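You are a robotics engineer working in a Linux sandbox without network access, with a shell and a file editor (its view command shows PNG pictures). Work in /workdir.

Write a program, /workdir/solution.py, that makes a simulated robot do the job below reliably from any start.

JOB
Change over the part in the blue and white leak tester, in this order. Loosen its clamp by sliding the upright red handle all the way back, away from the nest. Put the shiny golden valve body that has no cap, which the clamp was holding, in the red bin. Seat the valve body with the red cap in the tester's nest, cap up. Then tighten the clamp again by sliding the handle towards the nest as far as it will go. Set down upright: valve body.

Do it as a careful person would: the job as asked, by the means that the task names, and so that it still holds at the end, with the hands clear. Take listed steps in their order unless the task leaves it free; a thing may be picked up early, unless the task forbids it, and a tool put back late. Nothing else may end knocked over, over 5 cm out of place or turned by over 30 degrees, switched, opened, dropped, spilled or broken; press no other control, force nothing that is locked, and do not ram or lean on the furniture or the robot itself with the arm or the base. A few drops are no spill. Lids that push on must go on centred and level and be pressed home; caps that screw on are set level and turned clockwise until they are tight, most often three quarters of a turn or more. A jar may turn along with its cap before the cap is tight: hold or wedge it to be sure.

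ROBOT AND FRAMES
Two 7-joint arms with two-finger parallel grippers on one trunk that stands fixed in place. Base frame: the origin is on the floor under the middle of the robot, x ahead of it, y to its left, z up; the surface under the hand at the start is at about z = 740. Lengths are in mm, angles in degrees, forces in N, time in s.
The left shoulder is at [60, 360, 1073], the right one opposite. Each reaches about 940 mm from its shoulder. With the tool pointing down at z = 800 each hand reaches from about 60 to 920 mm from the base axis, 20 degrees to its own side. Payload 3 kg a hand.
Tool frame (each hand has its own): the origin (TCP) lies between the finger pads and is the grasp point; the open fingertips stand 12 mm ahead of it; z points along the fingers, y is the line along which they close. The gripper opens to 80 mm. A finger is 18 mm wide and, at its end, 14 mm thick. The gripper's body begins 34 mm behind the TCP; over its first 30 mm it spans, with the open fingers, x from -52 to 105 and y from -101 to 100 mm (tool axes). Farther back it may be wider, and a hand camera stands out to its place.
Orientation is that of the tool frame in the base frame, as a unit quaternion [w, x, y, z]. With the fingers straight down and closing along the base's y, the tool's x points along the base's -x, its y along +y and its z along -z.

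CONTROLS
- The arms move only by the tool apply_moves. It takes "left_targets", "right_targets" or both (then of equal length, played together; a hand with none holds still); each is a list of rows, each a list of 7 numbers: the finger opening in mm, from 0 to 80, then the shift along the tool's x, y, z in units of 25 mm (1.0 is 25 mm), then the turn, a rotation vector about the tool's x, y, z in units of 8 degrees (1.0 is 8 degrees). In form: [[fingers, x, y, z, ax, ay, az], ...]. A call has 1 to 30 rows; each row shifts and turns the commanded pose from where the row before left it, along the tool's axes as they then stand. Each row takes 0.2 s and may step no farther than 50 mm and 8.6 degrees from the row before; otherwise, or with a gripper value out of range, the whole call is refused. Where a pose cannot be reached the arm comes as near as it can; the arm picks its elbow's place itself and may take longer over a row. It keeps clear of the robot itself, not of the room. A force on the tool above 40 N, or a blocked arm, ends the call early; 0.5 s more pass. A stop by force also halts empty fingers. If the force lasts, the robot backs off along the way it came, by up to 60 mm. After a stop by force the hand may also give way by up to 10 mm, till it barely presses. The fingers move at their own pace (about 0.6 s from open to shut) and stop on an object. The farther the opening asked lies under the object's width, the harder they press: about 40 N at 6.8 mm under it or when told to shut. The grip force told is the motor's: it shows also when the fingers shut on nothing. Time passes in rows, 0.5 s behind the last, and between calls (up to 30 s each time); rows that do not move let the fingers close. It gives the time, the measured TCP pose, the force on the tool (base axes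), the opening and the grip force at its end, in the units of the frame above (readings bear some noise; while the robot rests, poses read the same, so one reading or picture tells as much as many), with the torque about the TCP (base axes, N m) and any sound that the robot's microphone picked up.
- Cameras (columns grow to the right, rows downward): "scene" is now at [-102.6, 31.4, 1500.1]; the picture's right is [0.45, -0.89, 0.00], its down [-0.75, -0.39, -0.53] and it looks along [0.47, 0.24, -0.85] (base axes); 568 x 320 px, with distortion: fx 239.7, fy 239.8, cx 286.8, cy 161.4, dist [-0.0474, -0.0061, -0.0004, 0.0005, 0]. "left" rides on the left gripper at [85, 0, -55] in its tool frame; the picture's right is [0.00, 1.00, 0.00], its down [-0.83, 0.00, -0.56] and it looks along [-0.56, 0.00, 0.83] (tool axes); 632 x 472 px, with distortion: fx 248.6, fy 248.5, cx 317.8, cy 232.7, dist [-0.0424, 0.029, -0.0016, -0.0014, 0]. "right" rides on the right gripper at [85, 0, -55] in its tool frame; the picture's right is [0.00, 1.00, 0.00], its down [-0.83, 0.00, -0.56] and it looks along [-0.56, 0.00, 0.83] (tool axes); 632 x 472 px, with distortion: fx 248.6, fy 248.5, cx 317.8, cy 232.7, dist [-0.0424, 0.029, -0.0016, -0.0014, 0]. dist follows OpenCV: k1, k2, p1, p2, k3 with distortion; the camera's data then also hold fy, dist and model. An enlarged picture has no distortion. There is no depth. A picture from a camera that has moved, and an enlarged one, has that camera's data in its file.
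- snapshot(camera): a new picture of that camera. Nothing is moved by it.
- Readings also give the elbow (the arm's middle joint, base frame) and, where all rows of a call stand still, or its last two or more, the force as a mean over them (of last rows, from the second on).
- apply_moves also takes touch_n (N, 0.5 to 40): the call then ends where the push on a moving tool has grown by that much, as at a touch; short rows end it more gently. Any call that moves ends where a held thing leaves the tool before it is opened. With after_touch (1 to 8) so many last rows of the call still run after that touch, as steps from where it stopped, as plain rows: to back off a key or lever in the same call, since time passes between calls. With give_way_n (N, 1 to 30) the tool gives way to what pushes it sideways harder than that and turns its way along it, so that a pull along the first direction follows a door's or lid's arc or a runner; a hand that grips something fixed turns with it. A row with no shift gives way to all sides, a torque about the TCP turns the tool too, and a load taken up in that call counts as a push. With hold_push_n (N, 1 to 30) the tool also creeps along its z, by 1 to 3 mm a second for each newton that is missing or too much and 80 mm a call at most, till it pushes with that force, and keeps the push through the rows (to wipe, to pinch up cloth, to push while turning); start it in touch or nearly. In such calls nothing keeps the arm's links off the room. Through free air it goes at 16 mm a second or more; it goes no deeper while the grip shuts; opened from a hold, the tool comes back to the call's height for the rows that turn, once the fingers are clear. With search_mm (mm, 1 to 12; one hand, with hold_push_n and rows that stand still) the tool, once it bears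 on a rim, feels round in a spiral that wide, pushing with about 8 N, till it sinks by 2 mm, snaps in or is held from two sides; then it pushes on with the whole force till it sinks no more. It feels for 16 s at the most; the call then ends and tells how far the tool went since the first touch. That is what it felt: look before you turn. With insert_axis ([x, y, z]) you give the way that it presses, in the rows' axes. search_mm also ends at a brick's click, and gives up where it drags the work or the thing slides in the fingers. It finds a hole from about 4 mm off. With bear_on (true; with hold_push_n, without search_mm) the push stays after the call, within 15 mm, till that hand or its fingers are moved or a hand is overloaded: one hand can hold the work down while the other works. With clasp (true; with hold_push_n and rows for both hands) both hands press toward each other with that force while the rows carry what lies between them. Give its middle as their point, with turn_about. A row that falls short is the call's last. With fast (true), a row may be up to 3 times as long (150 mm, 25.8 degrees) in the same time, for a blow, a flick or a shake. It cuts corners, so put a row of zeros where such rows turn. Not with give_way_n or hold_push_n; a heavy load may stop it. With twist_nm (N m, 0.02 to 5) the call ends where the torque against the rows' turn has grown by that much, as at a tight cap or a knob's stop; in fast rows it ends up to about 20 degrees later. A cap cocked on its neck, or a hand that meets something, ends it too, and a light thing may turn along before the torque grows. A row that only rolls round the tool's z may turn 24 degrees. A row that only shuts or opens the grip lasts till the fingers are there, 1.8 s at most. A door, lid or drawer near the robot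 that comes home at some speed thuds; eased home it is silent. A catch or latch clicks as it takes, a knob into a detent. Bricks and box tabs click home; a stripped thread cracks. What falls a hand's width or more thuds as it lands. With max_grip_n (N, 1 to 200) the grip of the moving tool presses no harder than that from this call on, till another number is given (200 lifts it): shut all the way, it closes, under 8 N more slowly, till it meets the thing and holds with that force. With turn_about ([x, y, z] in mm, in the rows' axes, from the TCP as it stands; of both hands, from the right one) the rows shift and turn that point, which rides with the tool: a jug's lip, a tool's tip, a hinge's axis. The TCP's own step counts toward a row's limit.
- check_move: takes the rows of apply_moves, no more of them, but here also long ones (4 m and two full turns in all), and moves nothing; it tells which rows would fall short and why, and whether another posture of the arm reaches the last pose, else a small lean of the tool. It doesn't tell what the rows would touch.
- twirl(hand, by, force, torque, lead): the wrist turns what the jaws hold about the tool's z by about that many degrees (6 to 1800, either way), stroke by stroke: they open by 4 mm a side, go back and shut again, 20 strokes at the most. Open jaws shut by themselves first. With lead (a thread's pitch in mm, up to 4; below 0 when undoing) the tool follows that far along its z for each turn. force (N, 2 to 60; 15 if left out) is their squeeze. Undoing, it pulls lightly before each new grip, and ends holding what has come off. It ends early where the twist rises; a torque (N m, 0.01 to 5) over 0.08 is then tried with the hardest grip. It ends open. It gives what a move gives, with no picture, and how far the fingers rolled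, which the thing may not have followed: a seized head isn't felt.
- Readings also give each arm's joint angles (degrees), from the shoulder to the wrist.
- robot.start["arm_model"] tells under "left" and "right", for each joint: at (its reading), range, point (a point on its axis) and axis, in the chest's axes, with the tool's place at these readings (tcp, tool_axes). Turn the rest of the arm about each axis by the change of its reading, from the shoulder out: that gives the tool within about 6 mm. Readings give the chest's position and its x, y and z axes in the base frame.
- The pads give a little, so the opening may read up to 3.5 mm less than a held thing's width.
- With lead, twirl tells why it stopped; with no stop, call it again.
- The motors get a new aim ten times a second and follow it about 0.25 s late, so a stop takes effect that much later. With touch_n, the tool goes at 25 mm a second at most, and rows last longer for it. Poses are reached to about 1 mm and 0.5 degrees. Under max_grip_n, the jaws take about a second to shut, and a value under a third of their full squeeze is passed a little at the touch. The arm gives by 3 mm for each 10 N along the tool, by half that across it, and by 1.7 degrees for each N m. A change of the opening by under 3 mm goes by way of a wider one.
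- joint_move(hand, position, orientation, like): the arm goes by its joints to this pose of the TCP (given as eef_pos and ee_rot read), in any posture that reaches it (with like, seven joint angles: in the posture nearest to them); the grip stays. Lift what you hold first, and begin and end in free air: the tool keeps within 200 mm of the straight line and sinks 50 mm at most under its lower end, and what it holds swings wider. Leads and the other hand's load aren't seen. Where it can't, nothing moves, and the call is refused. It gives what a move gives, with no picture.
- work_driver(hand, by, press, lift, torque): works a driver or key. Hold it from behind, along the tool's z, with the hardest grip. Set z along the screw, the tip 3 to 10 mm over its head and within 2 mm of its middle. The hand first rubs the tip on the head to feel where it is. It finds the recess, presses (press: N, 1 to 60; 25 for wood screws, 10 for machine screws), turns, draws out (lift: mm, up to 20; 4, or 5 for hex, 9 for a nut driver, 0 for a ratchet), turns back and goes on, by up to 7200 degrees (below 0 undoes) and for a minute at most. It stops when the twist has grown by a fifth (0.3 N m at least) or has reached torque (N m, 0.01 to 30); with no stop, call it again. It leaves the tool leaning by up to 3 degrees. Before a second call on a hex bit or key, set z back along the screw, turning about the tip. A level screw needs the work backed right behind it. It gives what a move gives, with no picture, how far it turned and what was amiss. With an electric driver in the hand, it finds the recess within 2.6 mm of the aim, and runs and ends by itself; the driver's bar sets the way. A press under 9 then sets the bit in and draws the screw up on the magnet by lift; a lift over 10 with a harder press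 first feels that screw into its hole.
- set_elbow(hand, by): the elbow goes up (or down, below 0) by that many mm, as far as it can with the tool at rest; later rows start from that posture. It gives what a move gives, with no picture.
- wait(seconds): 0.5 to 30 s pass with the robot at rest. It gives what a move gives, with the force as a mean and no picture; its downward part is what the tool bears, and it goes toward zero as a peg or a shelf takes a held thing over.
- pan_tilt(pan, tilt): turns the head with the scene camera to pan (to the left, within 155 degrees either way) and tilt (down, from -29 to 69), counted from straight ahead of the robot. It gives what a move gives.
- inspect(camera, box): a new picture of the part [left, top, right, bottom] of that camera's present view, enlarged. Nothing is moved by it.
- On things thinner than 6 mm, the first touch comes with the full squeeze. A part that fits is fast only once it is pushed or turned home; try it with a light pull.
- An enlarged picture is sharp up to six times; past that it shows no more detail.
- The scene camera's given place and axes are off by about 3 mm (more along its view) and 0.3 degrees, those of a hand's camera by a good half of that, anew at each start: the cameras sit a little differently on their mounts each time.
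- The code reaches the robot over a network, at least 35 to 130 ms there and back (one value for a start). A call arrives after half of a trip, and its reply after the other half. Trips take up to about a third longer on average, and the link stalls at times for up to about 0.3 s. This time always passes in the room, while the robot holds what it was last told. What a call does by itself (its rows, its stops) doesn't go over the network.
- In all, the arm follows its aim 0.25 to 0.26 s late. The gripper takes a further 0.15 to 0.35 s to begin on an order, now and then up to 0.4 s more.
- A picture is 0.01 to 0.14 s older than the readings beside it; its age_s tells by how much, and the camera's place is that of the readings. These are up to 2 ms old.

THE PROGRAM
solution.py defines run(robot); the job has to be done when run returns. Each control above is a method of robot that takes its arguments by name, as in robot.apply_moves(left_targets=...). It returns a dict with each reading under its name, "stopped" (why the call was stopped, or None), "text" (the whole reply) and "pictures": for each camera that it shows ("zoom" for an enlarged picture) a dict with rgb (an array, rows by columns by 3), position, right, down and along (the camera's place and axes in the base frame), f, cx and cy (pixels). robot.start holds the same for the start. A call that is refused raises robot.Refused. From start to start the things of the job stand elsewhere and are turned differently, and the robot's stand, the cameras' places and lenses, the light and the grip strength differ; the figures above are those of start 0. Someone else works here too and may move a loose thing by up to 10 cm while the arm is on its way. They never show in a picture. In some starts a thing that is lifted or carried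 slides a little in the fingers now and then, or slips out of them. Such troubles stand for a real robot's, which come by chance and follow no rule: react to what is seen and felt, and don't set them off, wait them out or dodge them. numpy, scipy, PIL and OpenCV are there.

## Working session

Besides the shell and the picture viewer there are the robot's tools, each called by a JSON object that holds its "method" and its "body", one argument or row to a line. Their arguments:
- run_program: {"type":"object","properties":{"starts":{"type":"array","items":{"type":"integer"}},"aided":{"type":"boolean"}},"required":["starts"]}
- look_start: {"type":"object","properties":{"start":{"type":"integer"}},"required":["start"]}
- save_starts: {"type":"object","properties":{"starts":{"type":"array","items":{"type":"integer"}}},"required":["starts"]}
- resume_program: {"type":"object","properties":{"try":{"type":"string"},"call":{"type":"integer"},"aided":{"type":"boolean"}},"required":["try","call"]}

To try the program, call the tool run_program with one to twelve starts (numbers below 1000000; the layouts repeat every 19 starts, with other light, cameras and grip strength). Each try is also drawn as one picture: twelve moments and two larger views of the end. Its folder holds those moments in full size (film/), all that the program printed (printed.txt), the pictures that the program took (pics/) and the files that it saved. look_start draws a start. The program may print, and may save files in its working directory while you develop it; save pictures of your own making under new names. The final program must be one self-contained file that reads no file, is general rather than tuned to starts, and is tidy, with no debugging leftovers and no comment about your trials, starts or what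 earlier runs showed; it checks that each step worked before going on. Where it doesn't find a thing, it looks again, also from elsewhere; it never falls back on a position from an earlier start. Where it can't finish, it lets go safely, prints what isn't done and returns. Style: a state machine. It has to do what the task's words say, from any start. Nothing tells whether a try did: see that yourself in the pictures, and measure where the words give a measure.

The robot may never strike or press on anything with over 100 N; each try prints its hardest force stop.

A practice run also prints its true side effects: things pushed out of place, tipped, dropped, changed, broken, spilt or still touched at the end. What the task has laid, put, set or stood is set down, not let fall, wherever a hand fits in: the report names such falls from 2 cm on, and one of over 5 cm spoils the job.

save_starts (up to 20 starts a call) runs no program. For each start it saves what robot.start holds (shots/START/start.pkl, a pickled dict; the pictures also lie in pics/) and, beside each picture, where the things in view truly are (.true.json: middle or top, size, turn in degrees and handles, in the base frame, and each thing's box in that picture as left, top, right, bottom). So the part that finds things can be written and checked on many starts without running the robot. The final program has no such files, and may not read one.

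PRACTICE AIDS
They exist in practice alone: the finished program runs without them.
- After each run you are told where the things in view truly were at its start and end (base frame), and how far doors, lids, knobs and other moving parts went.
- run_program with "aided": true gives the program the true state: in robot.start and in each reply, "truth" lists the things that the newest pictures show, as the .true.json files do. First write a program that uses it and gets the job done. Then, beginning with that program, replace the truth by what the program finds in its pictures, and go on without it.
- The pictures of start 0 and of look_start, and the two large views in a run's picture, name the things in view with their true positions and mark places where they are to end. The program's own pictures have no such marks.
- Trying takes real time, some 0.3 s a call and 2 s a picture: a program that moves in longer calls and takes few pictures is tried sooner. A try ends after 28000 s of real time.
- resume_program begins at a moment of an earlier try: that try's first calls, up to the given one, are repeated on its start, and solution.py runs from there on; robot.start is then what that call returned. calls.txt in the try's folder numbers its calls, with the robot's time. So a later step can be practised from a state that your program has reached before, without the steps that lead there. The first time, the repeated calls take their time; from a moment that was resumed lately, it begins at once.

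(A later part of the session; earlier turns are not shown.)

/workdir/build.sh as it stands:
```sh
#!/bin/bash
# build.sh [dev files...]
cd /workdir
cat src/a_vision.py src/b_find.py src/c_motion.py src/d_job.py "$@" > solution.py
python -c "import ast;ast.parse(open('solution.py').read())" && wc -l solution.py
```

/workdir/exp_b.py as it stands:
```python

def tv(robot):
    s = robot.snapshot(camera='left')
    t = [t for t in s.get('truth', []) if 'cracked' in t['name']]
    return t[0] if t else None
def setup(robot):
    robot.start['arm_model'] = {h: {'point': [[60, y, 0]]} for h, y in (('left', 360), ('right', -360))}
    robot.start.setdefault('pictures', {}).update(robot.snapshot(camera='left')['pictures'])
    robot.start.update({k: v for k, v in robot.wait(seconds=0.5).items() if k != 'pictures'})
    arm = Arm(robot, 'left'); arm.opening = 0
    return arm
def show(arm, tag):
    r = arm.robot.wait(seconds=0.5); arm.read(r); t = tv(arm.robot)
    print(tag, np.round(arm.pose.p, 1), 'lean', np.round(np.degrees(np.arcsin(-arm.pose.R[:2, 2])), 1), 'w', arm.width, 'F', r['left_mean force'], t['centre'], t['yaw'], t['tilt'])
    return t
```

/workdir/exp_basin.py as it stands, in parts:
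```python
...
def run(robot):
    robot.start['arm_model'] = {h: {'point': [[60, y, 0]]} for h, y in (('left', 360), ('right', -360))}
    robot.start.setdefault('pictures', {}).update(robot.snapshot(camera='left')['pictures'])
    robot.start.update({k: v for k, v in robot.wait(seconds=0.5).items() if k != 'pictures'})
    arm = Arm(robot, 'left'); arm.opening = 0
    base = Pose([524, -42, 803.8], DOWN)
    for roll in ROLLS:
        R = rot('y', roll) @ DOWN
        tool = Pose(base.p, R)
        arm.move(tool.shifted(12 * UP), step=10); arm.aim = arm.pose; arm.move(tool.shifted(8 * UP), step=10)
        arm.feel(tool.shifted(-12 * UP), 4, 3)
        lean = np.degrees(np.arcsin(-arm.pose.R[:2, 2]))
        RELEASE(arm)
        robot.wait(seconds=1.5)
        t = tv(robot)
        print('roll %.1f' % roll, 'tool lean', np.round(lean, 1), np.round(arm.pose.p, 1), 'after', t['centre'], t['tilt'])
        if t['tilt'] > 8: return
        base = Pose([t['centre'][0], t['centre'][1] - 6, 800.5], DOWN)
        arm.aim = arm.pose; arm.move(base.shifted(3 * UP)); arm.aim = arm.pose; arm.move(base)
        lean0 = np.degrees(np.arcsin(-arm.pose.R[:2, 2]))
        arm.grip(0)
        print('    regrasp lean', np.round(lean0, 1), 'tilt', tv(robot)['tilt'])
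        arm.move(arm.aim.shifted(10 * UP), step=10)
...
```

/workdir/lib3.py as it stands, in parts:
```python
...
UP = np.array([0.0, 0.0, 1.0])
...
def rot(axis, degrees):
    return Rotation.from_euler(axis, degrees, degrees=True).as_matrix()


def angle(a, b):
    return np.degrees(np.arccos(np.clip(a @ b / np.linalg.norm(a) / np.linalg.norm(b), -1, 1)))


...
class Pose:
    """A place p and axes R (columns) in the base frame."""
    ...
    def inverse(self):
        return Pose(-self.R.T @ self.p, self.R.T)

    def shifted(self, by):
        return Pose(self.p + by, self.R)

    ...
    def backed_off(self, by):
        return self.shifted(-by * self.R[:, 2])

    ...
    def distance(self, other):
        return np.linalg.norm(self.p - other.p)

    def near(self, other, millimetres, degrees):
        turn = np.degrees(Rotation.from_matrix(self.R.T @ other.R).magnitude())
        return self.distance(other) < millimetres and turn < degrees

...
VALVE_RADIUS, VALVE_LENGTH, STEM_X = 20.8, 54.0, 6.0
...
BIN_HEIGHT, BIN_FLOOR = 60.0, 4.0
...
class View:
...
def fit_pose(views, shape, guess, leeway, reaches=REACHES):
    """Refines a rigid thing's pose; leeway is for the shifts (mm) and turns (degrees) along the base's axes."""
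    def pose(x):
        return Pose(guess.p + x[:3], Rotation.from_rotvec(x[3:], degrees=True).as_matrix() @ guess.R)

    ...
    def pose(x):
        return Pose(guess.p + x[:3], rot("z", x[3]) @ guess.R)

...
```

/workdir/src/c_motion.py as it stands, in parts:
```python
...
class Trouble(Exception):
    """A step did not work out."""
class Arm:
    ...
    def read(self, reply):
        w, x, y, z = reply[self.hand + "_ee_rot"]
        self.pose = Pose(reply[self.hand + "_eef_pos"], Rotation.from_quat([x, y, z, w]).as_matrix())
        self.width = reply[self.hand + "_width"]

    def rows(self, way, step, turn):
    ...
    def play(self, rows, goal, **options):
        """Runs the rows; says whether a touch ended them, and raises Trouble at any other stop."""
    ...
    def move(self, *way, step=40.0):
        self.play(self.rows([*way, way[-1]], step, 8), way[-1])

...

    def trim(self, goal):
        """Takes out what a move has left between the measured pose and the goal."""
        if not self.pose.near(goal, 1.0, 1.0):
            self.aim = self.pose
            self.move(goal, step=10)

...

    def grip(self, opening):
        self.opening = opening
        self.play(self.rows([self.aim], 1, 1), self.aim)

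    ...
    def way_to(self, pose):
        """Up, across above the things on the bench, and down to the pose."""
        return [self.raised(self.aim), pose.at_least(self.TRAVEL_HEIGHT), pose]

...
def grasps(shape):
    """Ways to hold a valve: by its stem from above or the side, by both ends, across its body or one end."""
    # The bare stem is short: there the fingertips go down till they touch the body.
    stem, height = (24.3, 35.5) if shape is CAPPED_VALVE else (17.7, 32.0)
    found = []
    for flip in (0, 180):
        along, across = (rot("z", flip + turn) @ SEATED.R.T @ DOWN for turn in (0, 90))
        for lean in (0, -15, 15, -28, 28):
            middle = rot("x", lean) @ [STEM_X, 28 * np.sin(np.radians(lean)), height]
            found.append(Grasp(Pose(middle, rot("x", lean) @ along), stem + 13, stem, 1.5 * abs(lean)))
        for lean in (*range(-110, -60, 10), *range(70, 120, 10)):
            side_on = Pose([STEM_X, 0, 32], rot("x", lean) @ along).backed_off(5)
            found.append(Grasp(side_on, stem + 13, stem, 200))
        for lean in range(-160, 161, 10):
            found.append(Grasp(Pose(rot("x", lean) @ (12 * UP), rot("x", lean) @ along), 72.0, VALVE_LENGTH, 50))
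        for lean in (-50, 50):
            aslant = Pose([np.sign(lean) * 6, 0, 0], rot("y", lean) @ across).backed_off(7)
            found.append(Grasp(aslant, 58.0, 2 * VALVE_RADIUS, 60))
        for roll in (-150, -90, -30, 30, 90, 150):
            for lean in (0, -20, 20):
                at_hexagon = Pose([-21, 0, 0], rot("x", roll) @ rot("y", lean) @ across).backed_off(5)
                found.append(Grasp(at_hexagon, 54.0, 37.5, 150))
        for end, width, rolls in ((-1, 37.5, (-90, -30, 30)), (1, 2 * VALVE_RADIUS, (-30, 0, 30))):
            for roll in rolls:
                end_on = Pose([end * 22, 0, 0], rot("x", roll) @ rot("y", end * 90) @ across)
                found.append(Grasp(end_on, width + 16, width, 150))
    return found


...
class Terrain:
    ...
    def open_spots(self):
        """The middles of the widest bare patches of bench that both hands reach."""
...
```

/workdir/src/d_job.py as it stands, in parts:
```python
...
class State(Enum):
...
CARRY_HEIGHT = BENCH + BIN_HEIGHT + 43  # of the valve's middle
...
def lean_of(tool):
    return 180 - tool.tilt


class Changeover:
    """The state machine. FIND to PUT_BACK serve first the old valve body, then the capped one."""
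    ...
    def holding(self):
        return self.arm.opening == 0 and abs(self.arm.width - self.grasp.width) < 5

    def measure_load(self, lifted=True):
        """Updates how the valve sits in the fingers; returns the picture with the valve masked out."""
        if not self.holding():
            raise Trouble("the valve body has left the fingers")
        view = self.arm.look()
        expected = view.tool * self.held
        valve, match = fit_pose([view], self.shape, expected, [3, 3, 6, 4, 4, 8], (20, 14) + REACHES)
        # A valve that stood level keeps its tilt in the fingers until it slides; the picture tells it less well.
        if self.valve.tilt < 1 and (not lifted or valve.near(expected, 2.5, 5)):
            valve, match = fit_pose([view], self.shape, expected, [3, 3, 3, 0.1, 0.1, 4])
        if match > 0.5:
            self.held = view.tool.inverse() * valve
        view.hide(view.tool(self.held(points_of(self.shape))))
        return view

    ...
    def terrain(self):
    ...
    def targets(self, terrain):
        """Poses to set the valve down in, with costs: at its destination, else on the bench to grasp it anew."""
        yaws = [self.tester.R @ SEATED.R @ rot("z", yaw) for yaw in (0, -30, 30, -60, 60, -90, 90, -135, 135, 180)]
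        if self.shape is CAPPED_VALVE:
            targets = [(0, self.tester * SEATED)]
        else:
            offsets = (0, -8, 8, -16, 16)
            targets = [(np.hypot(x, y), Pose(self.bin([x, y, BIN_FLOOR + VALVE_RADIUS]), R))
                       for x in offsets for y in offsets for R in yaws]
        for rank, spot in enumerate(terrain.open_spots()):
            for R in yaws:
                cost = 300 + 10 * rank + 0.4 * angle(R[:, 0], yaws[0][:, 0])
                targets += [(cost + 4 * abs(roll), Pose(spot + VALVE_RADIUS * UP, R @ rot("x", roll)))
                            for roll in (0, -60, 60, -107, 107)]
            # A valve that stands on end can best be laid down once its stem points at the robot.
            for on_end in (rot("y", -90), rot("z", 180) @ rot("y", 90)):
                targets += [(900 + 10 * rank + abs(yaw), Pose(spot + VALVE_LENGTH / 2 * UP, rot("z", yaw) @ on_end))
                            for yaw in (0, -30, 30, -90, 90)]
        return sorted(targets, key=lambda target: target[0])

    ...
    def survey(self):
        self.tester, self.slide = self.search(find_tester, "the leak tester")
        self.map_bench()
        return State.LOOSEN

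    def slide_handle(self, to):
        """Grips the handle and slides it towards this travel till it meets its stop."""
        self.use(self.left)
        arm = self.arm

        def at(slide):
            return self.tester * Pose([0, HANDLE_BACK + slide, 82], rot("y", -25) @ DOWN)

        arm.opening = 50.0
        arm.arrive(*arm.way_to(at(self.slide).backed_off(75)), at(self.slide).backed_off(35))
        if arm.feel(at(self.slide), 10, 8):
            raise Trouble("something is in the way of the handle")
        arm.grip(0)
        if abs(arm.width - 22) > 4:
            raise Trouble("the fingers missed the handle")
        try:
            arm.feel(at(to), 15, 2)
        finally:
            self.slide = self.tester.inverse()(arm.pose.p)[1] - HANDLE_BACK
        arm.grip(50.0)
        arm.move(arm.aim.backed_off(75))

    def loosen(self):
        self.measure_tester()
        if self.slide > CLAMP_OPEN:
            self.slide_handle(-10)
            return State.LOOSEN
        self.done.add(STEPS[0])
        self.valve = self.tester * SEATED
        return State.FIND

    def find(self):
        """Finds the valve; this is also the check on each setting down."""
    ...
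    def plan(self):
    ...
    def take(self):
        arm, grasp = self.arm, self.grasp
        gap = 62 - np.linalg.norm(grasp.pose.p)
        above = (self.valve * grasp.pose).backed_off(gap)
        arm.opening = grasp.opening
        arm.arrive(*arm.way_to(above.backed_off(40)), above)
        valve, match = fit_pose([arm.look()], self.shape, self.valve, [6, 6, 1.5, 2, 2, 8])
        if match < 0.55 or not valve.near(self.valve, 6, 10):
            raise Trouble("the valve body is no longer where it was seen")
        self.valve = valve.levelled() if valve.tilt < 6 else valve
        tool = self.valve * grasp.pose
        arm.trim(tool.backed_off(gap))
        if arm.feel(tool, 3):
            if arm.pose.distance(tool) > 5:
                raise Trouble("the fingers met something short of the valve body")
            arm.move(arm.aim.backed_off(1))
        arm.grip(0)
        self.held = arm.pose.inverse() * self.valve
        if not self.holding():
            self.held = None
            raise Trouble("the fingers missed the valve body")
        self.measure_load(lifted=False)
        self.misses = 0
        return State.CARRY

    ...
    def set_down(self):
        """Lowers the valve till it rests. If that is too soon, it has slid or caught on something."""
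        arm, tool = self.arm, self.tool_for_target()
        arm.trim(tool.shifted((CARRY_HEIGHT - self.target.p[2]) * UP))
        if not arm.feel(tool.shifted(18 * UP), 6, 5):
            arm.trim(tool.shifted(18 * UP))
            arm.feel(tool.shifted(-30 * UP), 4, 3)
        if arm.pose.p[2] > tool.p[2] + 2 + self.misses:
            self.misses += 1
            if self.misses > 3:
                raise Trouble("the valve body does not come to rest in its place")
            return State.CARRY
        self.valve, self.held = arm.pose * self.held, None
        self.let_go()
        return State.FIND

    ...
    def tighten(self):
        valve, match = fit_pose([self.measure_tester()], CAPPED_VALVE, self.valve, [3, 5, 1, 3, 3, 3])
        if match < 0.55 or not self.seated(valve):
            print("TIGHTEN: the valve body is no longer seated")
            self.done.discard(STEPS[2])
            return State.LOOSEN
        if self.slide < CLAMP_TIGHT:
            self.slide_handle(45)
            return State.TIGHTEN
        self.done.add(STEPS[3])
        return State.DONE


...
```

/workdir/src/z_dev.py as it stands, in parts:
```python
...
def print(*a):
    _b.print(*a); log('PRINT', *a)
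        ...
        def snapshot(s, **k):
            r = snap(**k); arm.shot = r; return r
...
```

{"method": "resume_program", "body": {
  "try": "034_start52",
  "call": 74,
  "aided": true
}}

```text
start 52: the program ran to its end; ended at 150 s after 10 calls; force stops 0; side effects: none; picture: runs/036_start52/film.png
truly, at the start (base frame, mm): tester clamp middle [740.0, 45.0, 811.0], slid to 27.0 (shut 0.0, open 35.0); cracked valve body middle [740.0, 135.0, 795.0], turned -90.0 degrees; scrap bin middle [524.0, -37.0, 770.0], turned 9.0 degrees; capped valve body middle [400.0, 80.0, 767.0], turned -90.0 degrees; leak tester nest top [740.0, 135.0, 768.0], turned -90.0 degrees; press lever middle [812.0, -240.0, 1095.0], turned to -0.0 degrees (shut 0.0, open 100.0); press ram middle [800.0, -190.0, 966.0], slid to 0.0 (shut 0.0, open 42.0); marking punch middle [800.0, -190.0, 867.0], slid to -0.0 (shut 0.0, open 5.0); rework bin middle [530.0, -250.0, 770.0], turned -88.0 degrees; deburring brush middle [870.0, -430.0, 883.0], turned to 0.0 degrees (shut 0.0, open 360.0); brush switch middle [747.0, -430.0, 780.0], turned to -30.0 degrees (shut -30.0, open 30.0); finished parts tray middle [555.0, 200.0, 750.0], turned -90.0 degrees; brass valve blank middle [595.0, 400.0, 771.0], turned -88.0 degrees; sponge middle [530.0, -430.0, 756.0]; red dust cap middle [400.0, 74.0, 791.0], turned -90.0 degrees; brass valve blank middle [525.0, 470.0, 771.0], turned -96.0 degrees
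truly, at the end (base frame, mm): tester clamp middle [740.0, 18.0, 811.0], slid to -0.0 (shut 0.0, open 35.0); cracked valve body middle [505.0, -40.0, 763.0], turned -81.0 degrees; scrap bin middle [529.0, -36.0, 770.0], turned 8.0 degrees; capped valve body middle [400.0, 80.0, 767.0], turned -90.0 degrees; leak tester nest top [740.0, 135.0, 768.0], turned -90.0 degrees; red dust cap middle [400.0, 74.0, 791.0], turned -90.0 degrees; rework bin middle [530.0, -250.0, 770.0], turned -88.0 degrees; finished parts tray middle [555.0, 200.0, 750.0], turned -90.0 degrees; small spray bottle trigger middle [295.0, -670.0, 920.0], turned to -0.0 degrees (shut 0.0, open 20.0); test button middle [850.0, 30.0, 897.0], slid to -0.0 (shut 0.0, open 4.0); press ram middle [800.0, -190.0, 966.0], slid to 0.0 (shut 0.0, open 42.0); air valve lever middle [850.0, 124.0, 924.0], turned to 0.0 degrees (shut 0.0, open 90.0); small spray bottle middle [300.0, -640.0, 852.0], turned 80.0 degrees; sponge middle [530.0, -430.0, 756.0]; oil jug middle [620.0, -615.0, 812.0], turned 10.0 degrees; press lever middle [812.0, -240.0, 1095.0], turned to -0.0 degrees (shut 0.0, open 100.0)
truly, parts that move: tester clamp slides from 0 (shut) to 35 (open) mm: 27 at the start, -0 to 27 on the way, -0 at the end; press lever turns from 0 (shut) to 100 (open) degrees: -0 at the start, -0 to -0 on the way, -0 at the end; press ram slides from 0 (shut) to 42 (open) mm: 0 at the start, 0 to 0 on the way, 0 at the end; marking punch slides from 0 (shut) to 5 (open) mm: -0 at the start, -0 to -0 on the way, -0 at the end; deburring brush turns from 0 (shut) to 360 (open) degrees: 0 at the start, 0 to 0 on the way, 0 at the end; brush switch turns from -30 (shut) to 30 (open) degrees: -30 at the start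, -30 to -30 on the way, -30 at the end; small spray bottle trigger turns from 0 (shut) to 20 (open) degrees: -0 at the start, -0 to -0 on the way, -0 at the end; test button slides from 0 (shut) to 4 (open) mm: -0 at the start, -0 to -0 on the way, -0 at the end
1.4000000000000057 31.5 [([506.0, -40.0, 763.0], 114)]
[([505.0, -40.0, 763.0], 115, [732.0, 794.0])]
[([505.0, -40.0, 763.0], 115, [732.0, 794.0])]
[([505.0, -40.0, 763.0], 115, [732.0, 794.0])]
[([505.0, -40.0, 763.0], 115, [732.0, 794.0])]
[([505.0, -40.0, 763.0], 115, [732.0, 794.0])]
[([505.0, -40.0, 763.0], 115, [732.0, 794.0])]
[([505.0, -40.0, 763.0], 115, [732.0, 794.0])]
[([505.0, -40.0, 763.0], 115, [732.0, 794.0])]
```

```bash
cd /workdir && cat lib3.py exp_b.py > solution.py; cat >> solution.py <<'EOF'
def run(robot):
    arm = setup(robot); show(arm, 'start')
    for i in range(6):
        r = robot.apply_moves(left_targets=[[0, 0, 0, 0.4 / 25, 0, 0, 0]] + [[0.0] * 7] * 3)
        print('  Fz', r['left_mean force'][2])
        if r['left_mean force'][2] > -1.0: break
    show(arm, 'borne')
    for n in (8, 4, 2, 1):
        r = robot.apply_moves(left_targets=[[0.0] * 7] * 3, max_grip_n=n); print('  grip', r['left_grip_force'])
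        show(arm, 'grip %d' % n)
    robot.apply_moves(left_targets=[[31.0, 0, 0, 0, 0, 0, 0]])
    show(arm, 'open')
EOF
```

```text
(no output)
```

{"method": "resume_program", "body": {
  "try": "034_start52",
  "call": 74,
  "aided": true
}}

```text
start 52: the program ran to its end; ended at 168 s after 24 calls; force stops 0; side effects: none; picture: runs/037_start52/film.png
truly, at the start (base frame, mm): tester clamp middle [740.0, 45.0, 811.0], slid to 27.0 (shut 0.0, open 35.0); cracked valve body middle [740.0, 135.0, 795.0], turned -90.0 degrees; scrap bin middle [524.0, -37.0, 770.0], turned 9.0 degrees; capped valve body middle [400.0, 80.0, 767.0], turned -90.0 degrees; leak tester nest top [740.0, 135.0, 768.0], turned -90.0 degrees; press lever middle [812.0, -240.0, 1095.0], turned to -0.0 degrees (shut 0.0, open 100.0); press ram middle [800.0, -190.0, 966.0], slid to 0.0 (shut 0.0, open 42.0); marking punch middle [800.0, -190.0, 867.0], slid to -0.0 (shut 0.0, open 5.0); rework bin middle [530.0, -250.0, 770.0], turned -88.0 degrees; deburring brush middle [870.0, -430.0, 883.0], turned to 0.0 degrees (shut 0.0, open 360.0); brush switch middle [747.0, -430.0, 780.0], turned to -30.0 degrees (shut -30.0, open 30.0); finished parts tray middle [555.0, 200.0, 750.0], turned -90.0 degrees; brass valve blank middle [595.0, 400.0, 771.0], turned -88.0 degrees; sponge middle [530.0, -430.0, 756.0]; red dust cap middle [400.0, 74.0, 791.0], turned -90.0 degrees; brass valve blank middle [525.0, 470.0, 771.0], turned -96.0 degrees
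truly, at the end (base frame, mm): tester clamp middle [740.0, 18.0, 811.0], slid to -0.0 (shut 0.0, open 35.0); cracked valve body middle [505.0, -38.0, 763.0], turned -81.0 degrees; scrap bin middle [529.0, -36.0, 770.0], turned 8.0 degrees; capped valve body middle [400.0, 80.0, 767.0], turned -90.0 degrees; leak tester nest top [740.0, 135.0, 768.0], turned -90.0 degrees; red dust cap middle [400.0, 74.0, 791.0], turned -90.0 degrees; rework bin middle [530.0, -250.0, 770.0], turned -88.0 degrees; finished parts tray middle [555.0, 200.0, 750.0], turned -90.0 degrees; small spray bottle trigger middle [295.0, -670.0, 920.0], turned to -0.0 degrees (shut 0.0, open 20.0); test button middle [850.0, 30.0, 897.0], slid to -0.0 (shut 0.0, open 4.0); press ram middle [800.0, -190.0, 966.0], slid to 0.0 (shut 0.0, open 42.0); air valve lever middle [850.0, 124.0, 924.0], turned to 0.0 degrees (shut 0.0, open 90.0); small spray bottle middle [300.0, -640.0, 852.0], turned 80.0 degrees; sponge middle [530.0, -430.0, 756.0]; oil jug middle [620.0, -615.0, 812.0], turned 10.0 degrees; press lever middle [812.0, -240.0, 1095.0], turned to -0.0 degrees (shut 0.0, open 100.0)
truly, parts that move: tester clamp slides from 0 (shut) to 35 (open) mm: 27 at the start, -0 to 27 on the way, -0 at the end; press lever turns from 0 (shut) to 100 (open) degrees: -0 at the start, -0 to -0 on the way, -0 at the end; press ram slides from 0 (shut) to 42 (open) mm: 0 at the start, 0 to 0 on the way, 0 at the end; marking punch slides from 0 (shut) to 5 (open) mm: -0 at the start, -0 to -0 on the way, -0 at the end; deburring brush turns from 0 (shut) to 360 (open) degrees: 0 at the start, 0 to 0 on the way, 0 at the end; brush switch turns from -30 (shut) to 30 (open) degrees: -30 at the start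, -30 to -30 on the way, -30 at the end; small spray bottle trigger turns from 0 (shut) to 20 (open) degrees: -0 at the start, -0 to -0 on the way, -0 at the end; test button slides from 0 (shut) to 4 (open) mm: -0 at the start, -0 to -0 on the way, -0 at the end
start [568.9 -35.5 804. ] lean [6.2 0.6] w 17.9 F [0.14, 0.01, -2.91] [565.0, -30.0, 772.0] -82.0 6
  Fz -3.1
  Fz -1.01
  Fz 2.19
borne [568.8 -34.4 803.8] lean [6.2 0.6] w 17.9 F [-0.04, -0.03, 2.5] [565.0, -29.0, 772.0] -82.0 6
  grip 7.6
grip 8 [568.8 -34.5 803.7] lean [6.2 0.6] w 17.7 F [-0.13, -0.03, 2.36] [565.0, -29.0, 772.0] -82.0 6
  grip 4.4
grip 4 [568.9 -34.5 803.7] lean [6.2 0.6] w 17.7 F [-0.03, -0.11, 3.04] [565.0, -29.0, 772.0] -82.0 6
  grip 2.6
grip 2 [568.9 -34.5 803.8] lean [6.2 0.6] w 18.1 F [0.02, 0.02, 0.45] [565.0, -29.0, 772.0] -82.0 6
  grip 2.5
grip 1 [568.9 -34.6 803.8] lean [6.2 0.6] w 18.1 F [-0.18, 0.07, -0.03] [565.0, -29.0, 772.0] -82.0 6
open [568.9 -34.7 802.9] lean [6.2 0.6] w 31.0 F [0.12, 0.0, -0.03] [505.0, -38.0, 763.0] -81.0 115
```

```bash
cd /workdir && python - <<'EOF'
import glob,re
for f in sorted(glob.glob('runs/*/log.txt')):
    out=[]
    for l in open(f):
        if 'INJECTED' in l: break
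        if 'LOAD' in l and 'true [' in l: out.append(l.strip())
    if not out: continue
    tl=[re.findall(r', (\d+)\]$',l)[0] for l in out]
    print(f[5:16], ' '.join(t+('S' if 'SLID' in l else '') for t,l in zip(tl,out)))
    for i,l in enumerate(out):
        if 'SLID' in l: print('       ',l[:140])
EOF
```

```text
016_start20 0 0 0 0 0 0 0 0
016_start21 1 1 0 0 0 0 0 0
016_start22 0 0 1 1 2 2 1 1
016_start23 1 1 1S 2 2 2 2 2 2 2 2 2 2 2 2 2 0 0 0S 1 1 1 1 0
        55.3     LOAD SLID held ([ 362.1 -239.8  783.6] yaw -90.2 tilt 2.0) true [[362.00, -240.00, 789.00], -90.00, 1]
        128.7     LOAD SLID held ([ 361.4 -242.3  783.4] yaw -90.5 tilt 1.4) true [[362.00, -243.00, 789.00], -90.00, 0]
016_start24 0 0 0 0 0 0 0 0
016_start25 1 1 1 1 1 1 1 0
017_start26 0 0 0 0 0 0 0 0
017_start27 0 0 0 0 0 0 0 1
017_start28 1 1 1 1 0 0 0 0
017_start29 0 0 1S 2 0 0 0 0
        44.4     LOAD SLID exp ([501.6 -22.4 842.9] yaw -89.4 tilt 0.2) seen ([500.9 -22.4 839.5] yaw -93.1 tilt 0.8) roll -0.2 true [[501.00, -22.0
017_start30 0 0 0 0 0 2 2 1 1
017_start31 0 0 0 0S 0 0 0S 0 0 0S 0 0 0S 0 0 0 0 0 0 0S 0 1 0 0 0 0 0
        62.5     LOAD SLID exp ([ 319.5 -216.9  767.7] yaw -90.3 tilt 0.3) seen ([ 320.  -216.5  766.7] yaw -83.6 tilt 3.6) roll -1.3 true [[318.00,
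        75.0     LOAD SLID exp ([ 319.  -215.9  765.3] yaw -90.4 tilt 0.2) seen ([ 319.8 -214.9  767.1] yaw -84.0 tilt 3.9) roll -2.2 true [[318.00,
        86.5     LOAD SLID exp ([ 318.4 -217.5  765.4] yaw -90.2 tilt 0.3) seen ([ 319.4 -216.6  768. ] yaw -83.0 tilt 3.3) roll -1.3 true [[317.00,
        97.9     LOAD SLID exp ([ 320.  -216.4  765.2] yaw -90.2 tilt 0.0) seen ([ 320.3 -216.3  765.7] yaw -88.5 tilt 5.1) roll -4.7 true [[319.00,
        148.9     LOAD SLID exp ([ 318.6 -218.3  765.2] yaw -90.0 tilt 0.2) seen ([ 319.  -217.9  766.4] yaw -85.8 tilt 3.5) roll -2.4 true [[317.00
017_start32 1S 1 1 1 1 0 0 0 0
        46.6     LOAD SLID exp ([741.2  85.8 787.7] yaw -89.9 tilt 0.0) seen ([739.9  87.  789.4] yaw -91.9 tilt 1.0) roll -0.9 true [[740.00, 87.00
017_start37 0 0 0 0 0 0 0 0 0
018_start33 0 0 0 1 1
018_start34 0 0 1 1 0 0
018_start35 0 0 0 0 0 0
018_start36 0 1
019_start33 0 0 0 1 1
019_start34 0 0 1 1 1
019_start35 1 1 0 0 1 1
019_start38 0 0 0 3 3
019_start39 0 0
019_start40 0 0
021_start33 0 0 0 0 0
021_start34 0 1 1 1 0 0
021_start35 0 0 0 0 0 0
021_start38 0 0 0 0 0 0
022_start33 90S 90S 90S 90S 90S 0S 0 0 0
        120.6     LOAD SLID ([646.2  83.  765.9] yaw -3.2 tilt 89.6) true [[644.00, 77.00, 767.00], -112.00, 90]
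        122.7     LOAD SLID ([645.8  84.1 841.4] yaw -27.3 tilt 87.9) true [[643.00, 78.00, 843.00], 166.00, 90]
        126.7     LOAD SLID ([ 362.4 -117.2  842.6] yaw 127.7 tilt 88.1) true [[355.00, -118.00, 843.00], 87.00, 90]
        159.1     LOAD SLID ([ 362.5 -119.5  767. ] yaw -75.1 tilt 90.1) true [[355.00, -120.00, 767.00], 72.00, 90]
        161.3     LOAD SLID ([ 361.2 -119.7  842. ] yaw -89.8 tilt 90.0) true [[354.00, -120.00, 842.00], 72.00, 90]
        166.0     LOAD SLID ([360.8  78.  845.3] yaw -89.6 tilt 0.5) true [[360.00, 79.00, 852.00], -90.00, 0]
023_start21 0
023_start22 0 0 1 0 0
023_start35 0 1 0 0 0 0
023_start38 1 1 1 1 1 1
023_start39 0 0
023_start40 1 1
```

```bash
cd /workdir && python - <<'EOF'
import re
p='src/c_motion.py'; s=open(p).read()
old=s[s.index('    def trim(self, goal):'):s.index('    def grip(self, opening):')]
new='''    def trim(self, goal, degrees=1.0):
        """Takes out what a move has left between the measured pose and the goal."""
        for millimetres in (1.0, 2.0, 2.0):
            if self.pose.near(goal, millimetres, degrees):
                break
            self.aim = self.pose
            self.move(goal, step=10)

    def feel(self, goal, force, step=4.0):
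        """Goes gently towards the goal; says whether something stands in the way.

        A jolt can pass for a touch, so only a touch that comes again at the same place counts.
        """
        for attempt in range(6):
            start = self.pose
            if not self.play(self.rows([goal], step, 2), goal, touch_n=force):
                return False
            if attempt and self.pose.distance(start) < 1.0:
                break
        return True

    def creep(self, goal):
        """Feels so slowly and lightly that the touch does not disturb a valve."""
        return self.feel(goal, 2.5, 0.5)

'''
s=s.replace(old,new); open(p,'w').write(s)

p='src/d_job.py'; s=open(p).read()
old=s[s.index('        # A valve that stood level keeps its tilt'):s.index('        if match > 0.5:\n            self.held = view')]
new='''        # A valve that stood level keeps its tilt even when it slides; the picture tells only a gross turn better.
        if self.valve.tilt < 1 and (not lifted or angle(valve.R[:, 2], expected.R[:, 2]) < 7):
            guess = Pose(valve.p, expected.R) if lifted else expected
            valve, match = fit_pose([view], self.shape, guess, [3, 3, 3, 0.1, 0.1, 4])
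'''
s=s.replace(old,new)
old=s[s.index('        arm.trim(tool.shifted((CARRY_HEIGHT - self.target.p[2]) * UP))'):s.index('        if arm.pose.p[2] > tool.p[2] + 2 + self.misses:')]
new='''        arm.trim(tool.shifted((CARRY_HEIGHT - self.target.p[2]) * UP))
        if not arm.feel(tool.shifted(15 * UP), 6, 5):
            arm.trim(tool.shifted(15 * UP), 0.35)
            if not arm.feel(tool.shifted(5 * UP), 4, 2):
                arm.creep(tool.shifted(-25 * UP))
'''
s=s.replace(old,new)
s=s.replace("arm.feel(at(to), 15, 2)","arm.feel(at(to), 15, 1.4)").replace("self.slide_handle(-10)","self.slide_handle(-8)").replace("self.slide_handle(45)","self.slide_handle(41)")
open(p,'w').write(s)
EOF
cat > exp_g.py <<'EOF'

def true_roll(c, name='cracked'):
    """roll error of the valve against c.held, about the bore"""
    arm = c.arm; start = arm.aim; axis = (arm.pose * c.held).R[:, 0]; lo, hi = -9, 9
    for a in (7, 7.3, 7.6, -7.15, -7.45, -7.75):
        goal = Pose(start.p, Rotation.from_rotvec(axis * a, degrees=True).as_matrix() @ start.R)
        r = arm.robot.apply_moves(**{arm.hand + '_targets': arm.rows([goal, goal], 40, 8)}); arm.read(r); arm.aim = goal
        t = [t for t in arm.robot.snapshot(camera=arm.hand)['truth'] if name in t['name']][0]
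        e = np.sign(a) * (t['tilt'] - (arm.pose * c.held).tilt)
        lo, hi = max(lo, e - 0.5), min(hi, e + 0.5)
    arm.move(start)
    return (lo + hi) / 2
def take(self, mode):
    arm, grasp = self.arm, self.grasp
    gap = 62 - np.linalg.norm(grasp.pose.p)
    tool = self.valve * grasp.pose
    arm.opening = grasp.opening
    arm.move(tool.backed_off(gap)); arm.trim(tool.backed_off(gap))
    if mode == 'firm':
        hit = arm.feel(tool, 3)
    elif mode == 'gentle':
        hit = arm.feel(tool.backed_off(6), 3) or arm.creep(tool)
    else:
        hit = arm.feel(tool.backed_off(4.5), 3)
    d = arm.pose.p[2] - tool.p[2]
    if hit: arm.move(arm.aim.backed_off(1))
    arm.grip(0)
    self.held = arm.pose.inverse() * self.valve
    return hit, d
def run(robot):
    c = Changeover(robot)
    c.survey()
    while c.loosen() is State.LOOSEN: pass
    c.find(); c.plan(); arm = c.arm
    print('lean', round(lean_of(c.valve * c.grasp.pose)))
    arm.opening = c.grasp.opening; arm.move(*arm.way_to((c.valve * c.grasp.pose).backed_off(70)))
    for mode in ('firm', 'gentle', 'none') * 3:
        hit, d = take(c, mode); down = arm.aim
        arm.move(arm.aim.shifted(40 * UP), step=15)
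        if not c.holding(): print('lost'); return
        e = true_roll(c)
        print(mode, hit, '%.1f' % d, 'roll %.1f' % e)
        c.held = c.held * Pose([0, 0, 0], rot('x', e))
        tool = c.valve * c.held.inverse()
        arm.move(tool.shifted(15 * UP)); arm.trim(tool.shifted(15 * UP), 0.3); arm.move(tool.shifted(5 * UP), step=3)
        arm.creep(tool.shifted(-10 * UP)); arm.grip(c.grasp.opening)
EOF
./build.sh exp_g.py
```

```text
1165 solution.py
```

{"method": "run_program", "body": {
  "starts": [41,43,46],
  "aided": true
}}

```text
start 41: the program ran to its end; ended at 268 s after 259 calls; force stops 0; side effects: none; picture: runs/038_start41/film.png
truly, at the start (base frame, mm): tester clamp middle [740.0, -5.0, 811.0], slid to 27.0 (shut 0.0, open 35.0); cracked valve body middle [740.0, 85.0, 795.0], turned -90.0 degrees; scrap bin middle [607.0, -76.0, 770.0], turned 37.0 degrees; capped valve body middle [400.0, 30.0, 767.0], turned -90.0 degrees; leak tester nest top [740.0, 85.0, 768.0], turned -90.0 degrees; finished parts tray middle [555.0, 150.0, 750.0], turned -90.0 degrees; press lever middle [812.0, -290.0, 1095.0], turned to -0.0 degrees (shut 0.0, open 100.0); red dust cap middle [400.0, 24.0, 791.0], turned -90.0 degrees; press ram middle [800.0, -240.0, 966.0], slid to 0.0 (shut 0.0, open 42.0); rework bin middle [530.0, -300.0, 770.0], turned -88.0 degrees; brass valve blank middle [595.0, 350.0, 771.0], turned -88.0 degrees; brass valve blank middle [525.0, 420.0, 771.0], turned -96.0 degrees; marking punch middle [800.0, -240.0, 867.0], slid to -0.0 (shut 0.0, open 5.0); air valve lever middle [850.0, 74.0, 924.0], turned to 0.0 degrees (shut 0.0, open 90.0); blank tray middle [560.0, 420.0, 750.0], turned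 -90.0 degrees; sponge middle [530.0, -480.0, 756.0]
truly, at the end (base frame, mm): tester clamp middle [740.0, -32.0, 811.0], slid to -0.0 (shut 0.0, open 35.0); cracked valve body middle [740.0, 83.0, 795.0], turned -90.0 degrees; scrap bin middle [607.0, -76.0, 770.0], turned 37.0 degrees; capped valve body middle [400.0, 30.0, 767.0], turned -90.0 degrees; leak tester nest top [740.0, 85.0, 768.0], turned -90.0 degrees; air valve lever middle [850.0, 74.0, 924.0], turned to 0.0 degrees (shut 0.0, open 90.0); test button middle [850.0, -20.0, 897.0], slid to -0.0 (shut 0.0, open 4.0); finished parts tray middle [555.0, 150.0, 750.0], turned -90.0 degrees; thread plug gauge middle [890.0, 250.0, 753.0], turned -82.0 degrees; brass valve blank middle [595.0, 350.0, 771.0], turned -88.0 degrees; small spray bottle trigger middle [295.0, -720.0, 920.0], turned to -0.0 degrees (shut 0.0, open 20.0); red dust cap middle [400.0, 24.0, 791.0], turned -90.0 degrees; press ram middle [800.0, -240.0, 966.0], slid to 0.0 (shut 0.0, open 42.0); bench scale middle [825.0, 430.0, 749.0], turned -90.0 degrees; small spray bottle middle [300.0, -690.0, 852.0], turned 80.0 degrees; sponge middle [530.0, -480.0, 756.0]
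truly, parts that move: tester clamp slides from 0 (shut) to 35 (open) mm: 27 at the start, -0 to 27 on the way, -0 at the end; press lever turns from 0 (shut) to 100 (open) degrees: -0 at the start, -0 to -0 on the way, -0 at the end; press ram slides from 0 (shut) to 42 (open) mm: 0 at the start, 0 to 0 on the way, 0 at the end; marking punch slides from 0 (shut) to 5 (open) mm: -0 at the start, -0 to -0 on the way, -0 at the end; air valve lever turns from 0 (shut) to 90 (open) degrees: 0 at the start, 0 to 0 on the way, 0 at the end; small spray bottle trigger turns from 0 (shut) to 20 (open) degrees: -0 at the start, -0 to -0 on the way, -0 at the end; test button slides from 0 (shut) to 4 (open) mm: -0 at the start, -0 to -0 on the way, -0 at the end; bench scale tare button slides from 0 (shut) to 2 (open) mm: -0 at the start, -0 to -0 on the way, -0 at the end
lean 0
firm True 2.9 roll 0.1
gentle True 3.1 roll -0.1
none False 3.6 roll 0.2
firm True 2.9 roll -0.1
gentle True 3.1 roll 0.0
none False 4.5 roll -0.0
firm True 3.2 roll 0.1
gentle True 3.2 roll 0.0
none False 4.3 roll -0.2

start 43: the program crashed; ended at 98 s after 82 calls; force stops 1, the hardest at 40 N; side effects: none; picture: runs/038_start43/film.png
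truly, at the start (base frame, mm): tester clamp middle [740.0, 45.0, 811.0], slid to 27.0 (shut 0.0, open 35.0); cracked valve body middle [740.0, 135.0, 795.0], turned -90.0 degrees; scrap bin middle [432.0, -77.0, 770.0], turned 86.0 degrees; capped valve body middle [400.0, 80.0, 767.0], turned -90.0 degrees; leak tester nest top [740.0, 135.0, 768.0], turned -90.0 degrees; press lever middle [812.0, -240.0, 1095.0], turned to -0.0 degrees (shut 0.0, open 100.0); press ram middle [800.0, -190.0, 966.0], slid to 0.0 (shut 0.0, open 42.0); brass valve blank middle [595.0, 400.0, 771.0], turned -88.0 degrees; finished parts tray middle [555.0, 200.0, 750.0], turned -90.0 degrees; marking punch middle [800.0, -190.0, 867.0], slid to -0.0 (shut 0.0, open 5.0); brass valve blank middle [525.0, 470.0, 771.0], turned -96.0 degrees; blank tray middle [560.0, 470.0, 750.0], turned -90.0 degrees; air valve lever middle [850.0, 124.0, 924.0], turned to 0.0 degrees (shut 0.0, open 90.0); rework bin middle [530.0, -250.0, 770.0], turned -88.0 degrees; red dust cap middle [400.0, 74.0, 791.0], turned -90.0 degrees; bench scale tare button middle [739.0, 425.0, 759.0], slid to -0.0 (shut 0.0, open 2.0)
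truly, at the end (base frame, mm): tester clamp middle [740.0, 18.0, 811.0], slid to -0.0 (shut 0.0, open 35.0); cracked valve body middle [739.0, 134.0, 795.0], turned -90.0 degrees; scrap bin middle [432.0, -77.0, 770.0], turned 86.0 degrees; capped valve body middle [400.0, 80.0, 767.0], turned -90.0 degrees; leak tester nest top [740.0, 135.0, 768.0], turned -90.0 degrees; air valve lever middle [850.0, 124.0, 924.0], turned to 0.0 degrees (shut 0.0, open 90.0); test button middle [850.0, 30.0, 897.0], slid to -0.0 (shut 0.0, open 4.0); finished parts tray middle [555.0, 200.0, 750.0], turned -90.0 degrees; thread plug gauge middle [890.0, 300.0, 753.0], turned -82.0 degrees; small spray bottle trigger middle [295.0, -670.0, 920.0], turned to -0.0 degrees (shut 0.0, open 20.0); brass valve blank middle [595.0, 400.0, 771.0], turned -88.0 degrees; small spray bottle middle [300.0, -640.0, 852.0], turned 80.0 degrees; red dust cap middle [400.0, 74.0, 791.0], turned -90.0 degrees; press ram middle [800.0, -190.0, 966.0], slid to 0.0 (shut 0.0, open 42.0); bench scale middle [825.0, 480.0, 749.0], turned -90.0 degrees; sponge middle [530.0, -430.0, 756.0]
truly, parts that move: tester clamp slides from 0 (shut) to 35 (open) mm: 27 at the start, -0 to 27 on the way, -0 at the end; press lever turns from 0 (shut) to 100 (open) degrees: -0 at the start, -0 to -0 on the way, -0 at the end; press ram slides from 0 (shut) to 42 (open) mm: 0 at the start, 0 to 0 on the way, 0 at the end; marking punch slides from 0 (shut) to 5 (open) mm: -0 at the start, -0 to -0 on the way, -0 at the end; air valve lever turns from 0 (shut) to 90 (open) degrees: 0 at the start, 0 to 0 on the way, 0 at the end; bench scale tare button slides from 0 (shut) to 2 (open) mm: -0 at the start, -0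 to -0 on the way, -0 at the end; test button slides from 0 (shut) to 4 (open) mm: -0 at the start, -0 to -0 on the way, -0 at the end; small spray bottle trigger turns from 0 (shut) to 20 (open) degrees: -0 at the start, -0 to -0 on the way, -0 at the end
lean 0
firm True 4.2 roll 0.1
gentle True 4.5 roll -0.3
Traceback (most recent call last):
  File "solution.py", line 1157, in run
    hit, d = take(c, mode); down = arm.aim
             ~~~~^^^^^^^^^
  File "solution.py", line 1146, in take
    arm.grip(0)
    ~~~~~~~~^^^
  File "solution.py", line 545, in grip
    self.play(self.rows([self.aim], 1, 1), self.aim)
    ~~~~~~~~~^^^^^^^^^^^^^^^^^^^^^^^^^^^^^^^^^^^^^^^
  File "solution.py", line 506, in play
    raise Trouble(stopped)
<run_path>.Trouble: stopped in row 1 (left hand): the force on the tool passed its limit at 40 N (the readings are from after the stop); the commanded pose is now the measured one

start 46: the program ran to its end; ended at 283 s after 257 calls; force stops 0; side effects: none; picture: runs/038_start46/film.png
truly, at the start (base frame, mm): tester clamp middle [790.0, 45.0, 811.0], slid to 27.0 (shut 0.0, open 35.0); cracked valve body middle [790.0, 135.0, 795.0], turned -90.0 degrees; scrap bin middle [652.0, -77.0, 770.0], turned 151.0 degrees; capped valve body middle [450.0, 80.0, 767.0], turned -90.0 degrees; leak tester nest top [790.0, 135.0, 768.0], turned -90.0 degrees; rework bin middle [580.0, -250.0, 770.0], turned -88.0 degrees; press ram middle [850.0, -190.0, 966.0], slid to 0.0 (shut 0.0, open 42.0); marking punch middle [850.0, -190.0, 867.0], slid to -0.0 (shut 0.0, open 5.0); red dust cap middle [450.0, 74.0, 791.0], turned -90.0 degrees; sponge middle [580.0, -430.0, 756.0]; brass valve blank middle [645.0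, 400.0, 771.0], turned -88.0 degrees; finished parts tray middle [605.0, 200.0, 750.0], turned -90.0 degrees; brass valve blank middle [575.0, 470.0, 771.0], turned -96.0 degrees; blank tray middle [610.0, 470.0, 750.0], turned -90.0 degrees; brass valve blank middle [575.0, 540.0, 771.0], turned -86.0 degrees; brass valve blank middle [645.0, 540.0, 771.0], turned 93.0 degrees
truly, at the end (base frame, mm): tester clamp middle [790.0, 18.0, 811.0], slid to -0.0 (shut 0.0, open 35.0); cracked valve body middle [794.0, 133.0, 795.0], turned -89.0 degrees; scrap bin middle [652.0, -77.0, 770.0], turned 151.0 degrees; capped valve body middle [450.0, 80.0, 767.0], turned -90.0 degrees; leak tester nest top [790.0, 135.0, 768.0], turned -90.0 degrees; air valve lever middle [900.0, 124.0, 924.0], turned to 0.0 degrees (shut 0.0, open 90.0); test button middle [900.0, 30.0, 897.0], slid to -0.0 (shut 0.0, open 4.0); finished parts tray middle [605.0, 200.0, 750.0], turned -90.0 degrees; thread plug gauge middle [940.0, 300.0, 753.0], turned -82.0 degrees; small spray bottle trigger middle [345.0, -670.0, 920.0], turned to -0.0 degrees (shut 0.0, open 20.0); brass valve blank middle [645.0, 400.0, 771.0], turned -88.0 degrees; small spray bottle middle [350.0, -640.0, 852.0], turned 80.0 degrees; red dust cap middle [450.0, 74.0, 791.0], turned -90.0 degrees; press ram middle [850.0, -190.0, 966.0], slid to 0.0 (shut 0.0, open 42.0); bench scale middle [875.0, 480.0, 749.0], turned -90.0 degrees; blank tray middle [610.0, 470.0, 750.0], turned -90.0 degrees
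truly, parts that move: tester clamp slides from 0 (shut) to 35 (open) mm: 27 at the start, -0 to 27 on the way, -0 at the end; press ram slides from 0 (shut) to 42 (open) mm: 0 at the start, 0 to 0 on the way, 0 at the end; marking punch slides from 0 (shut) to 5 (open) mm: -0 at the start, -0 to -0 on the way, -0 at the end; small spray bottle trigger turns from 0 (shut) to 20 (open) degrees: -0 at the start, -0 to -0 on the way, -0 at the end; air valve lever turns from 0 (shut) to 90 (open) degrees: 0 at the start, 0 to 0 on the way, 0 at the end; test button slides from 0 (shut) to 4 (open) mm: -0 at the start, -0 to -0 on the way, -0 at the end; bench scale tare button slides from 0 (shut) to 2 (open) mm: -0 at the start, -0 to -0 on the way, -0 at the end
lean 15
firm True 5.4 roll 0.1
gentle True 4.8 roll 1.2
none False 5.0 roll 0.2
firm True 4.3 roll 0.1
gentle True 4.6 roll 0.2
none False 5.0 roll -0.1
firm True 4.2 roll 0.0
gentle True 4.8 roll 0.3
none False 5.7 roll 0.0
```

```bash
cd /workdir && python - <<'EOF'
p='src/d_job.py'; s=open(p).read()
old=s[s.index('        if arm.feel(tool, 3):'):s.index('        arm.grip(0)\n        self.held = arm.pose.inverse() * self.valve')]
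new='''        if arm.feel(tool, 3) and arm.pose.distance(tool) > 6:
            raise Trouble("the fingers met something short of the valve body")
        arm.move(arm.aim.backed_off(1.5))  # closing fingertips would jam on the body
'''
s=s.replace(old,new)
old=s[s.index('            offsets = (0, -8, 8, -16, 16)'):s.index('        for rank, spot in enumerate(terrain.open_spots()):')]
new='''            # The valve rolls over easily in the bin, so one that was picked up askew is first stood on the bench.
            risk, offsets = 0 if self.valve.tilt < 1 else 450, (0, -8, 8, -16, 16)
            targets = [(risk + np.hypot(x, y), Pose(self.bin([x, y, BIN_FLOOR + VALVE_RADIUS]), R))
                       for x in offsets for y in offsets for R in yaws]
'''
s=s.replace(old,new); open(p,'w').write(s)
p='src/c_motion.py'; s=open(p).read()
s=s.replace("else (17.7, 32.0)","else (17.7, 33.0)"); open(p,'w').write(s)
EOF
cat inj.py; ./build.sh src/z_dev.py
```

```text
WHICH='any';ROWS=(3,22)
1192 solution.py
```

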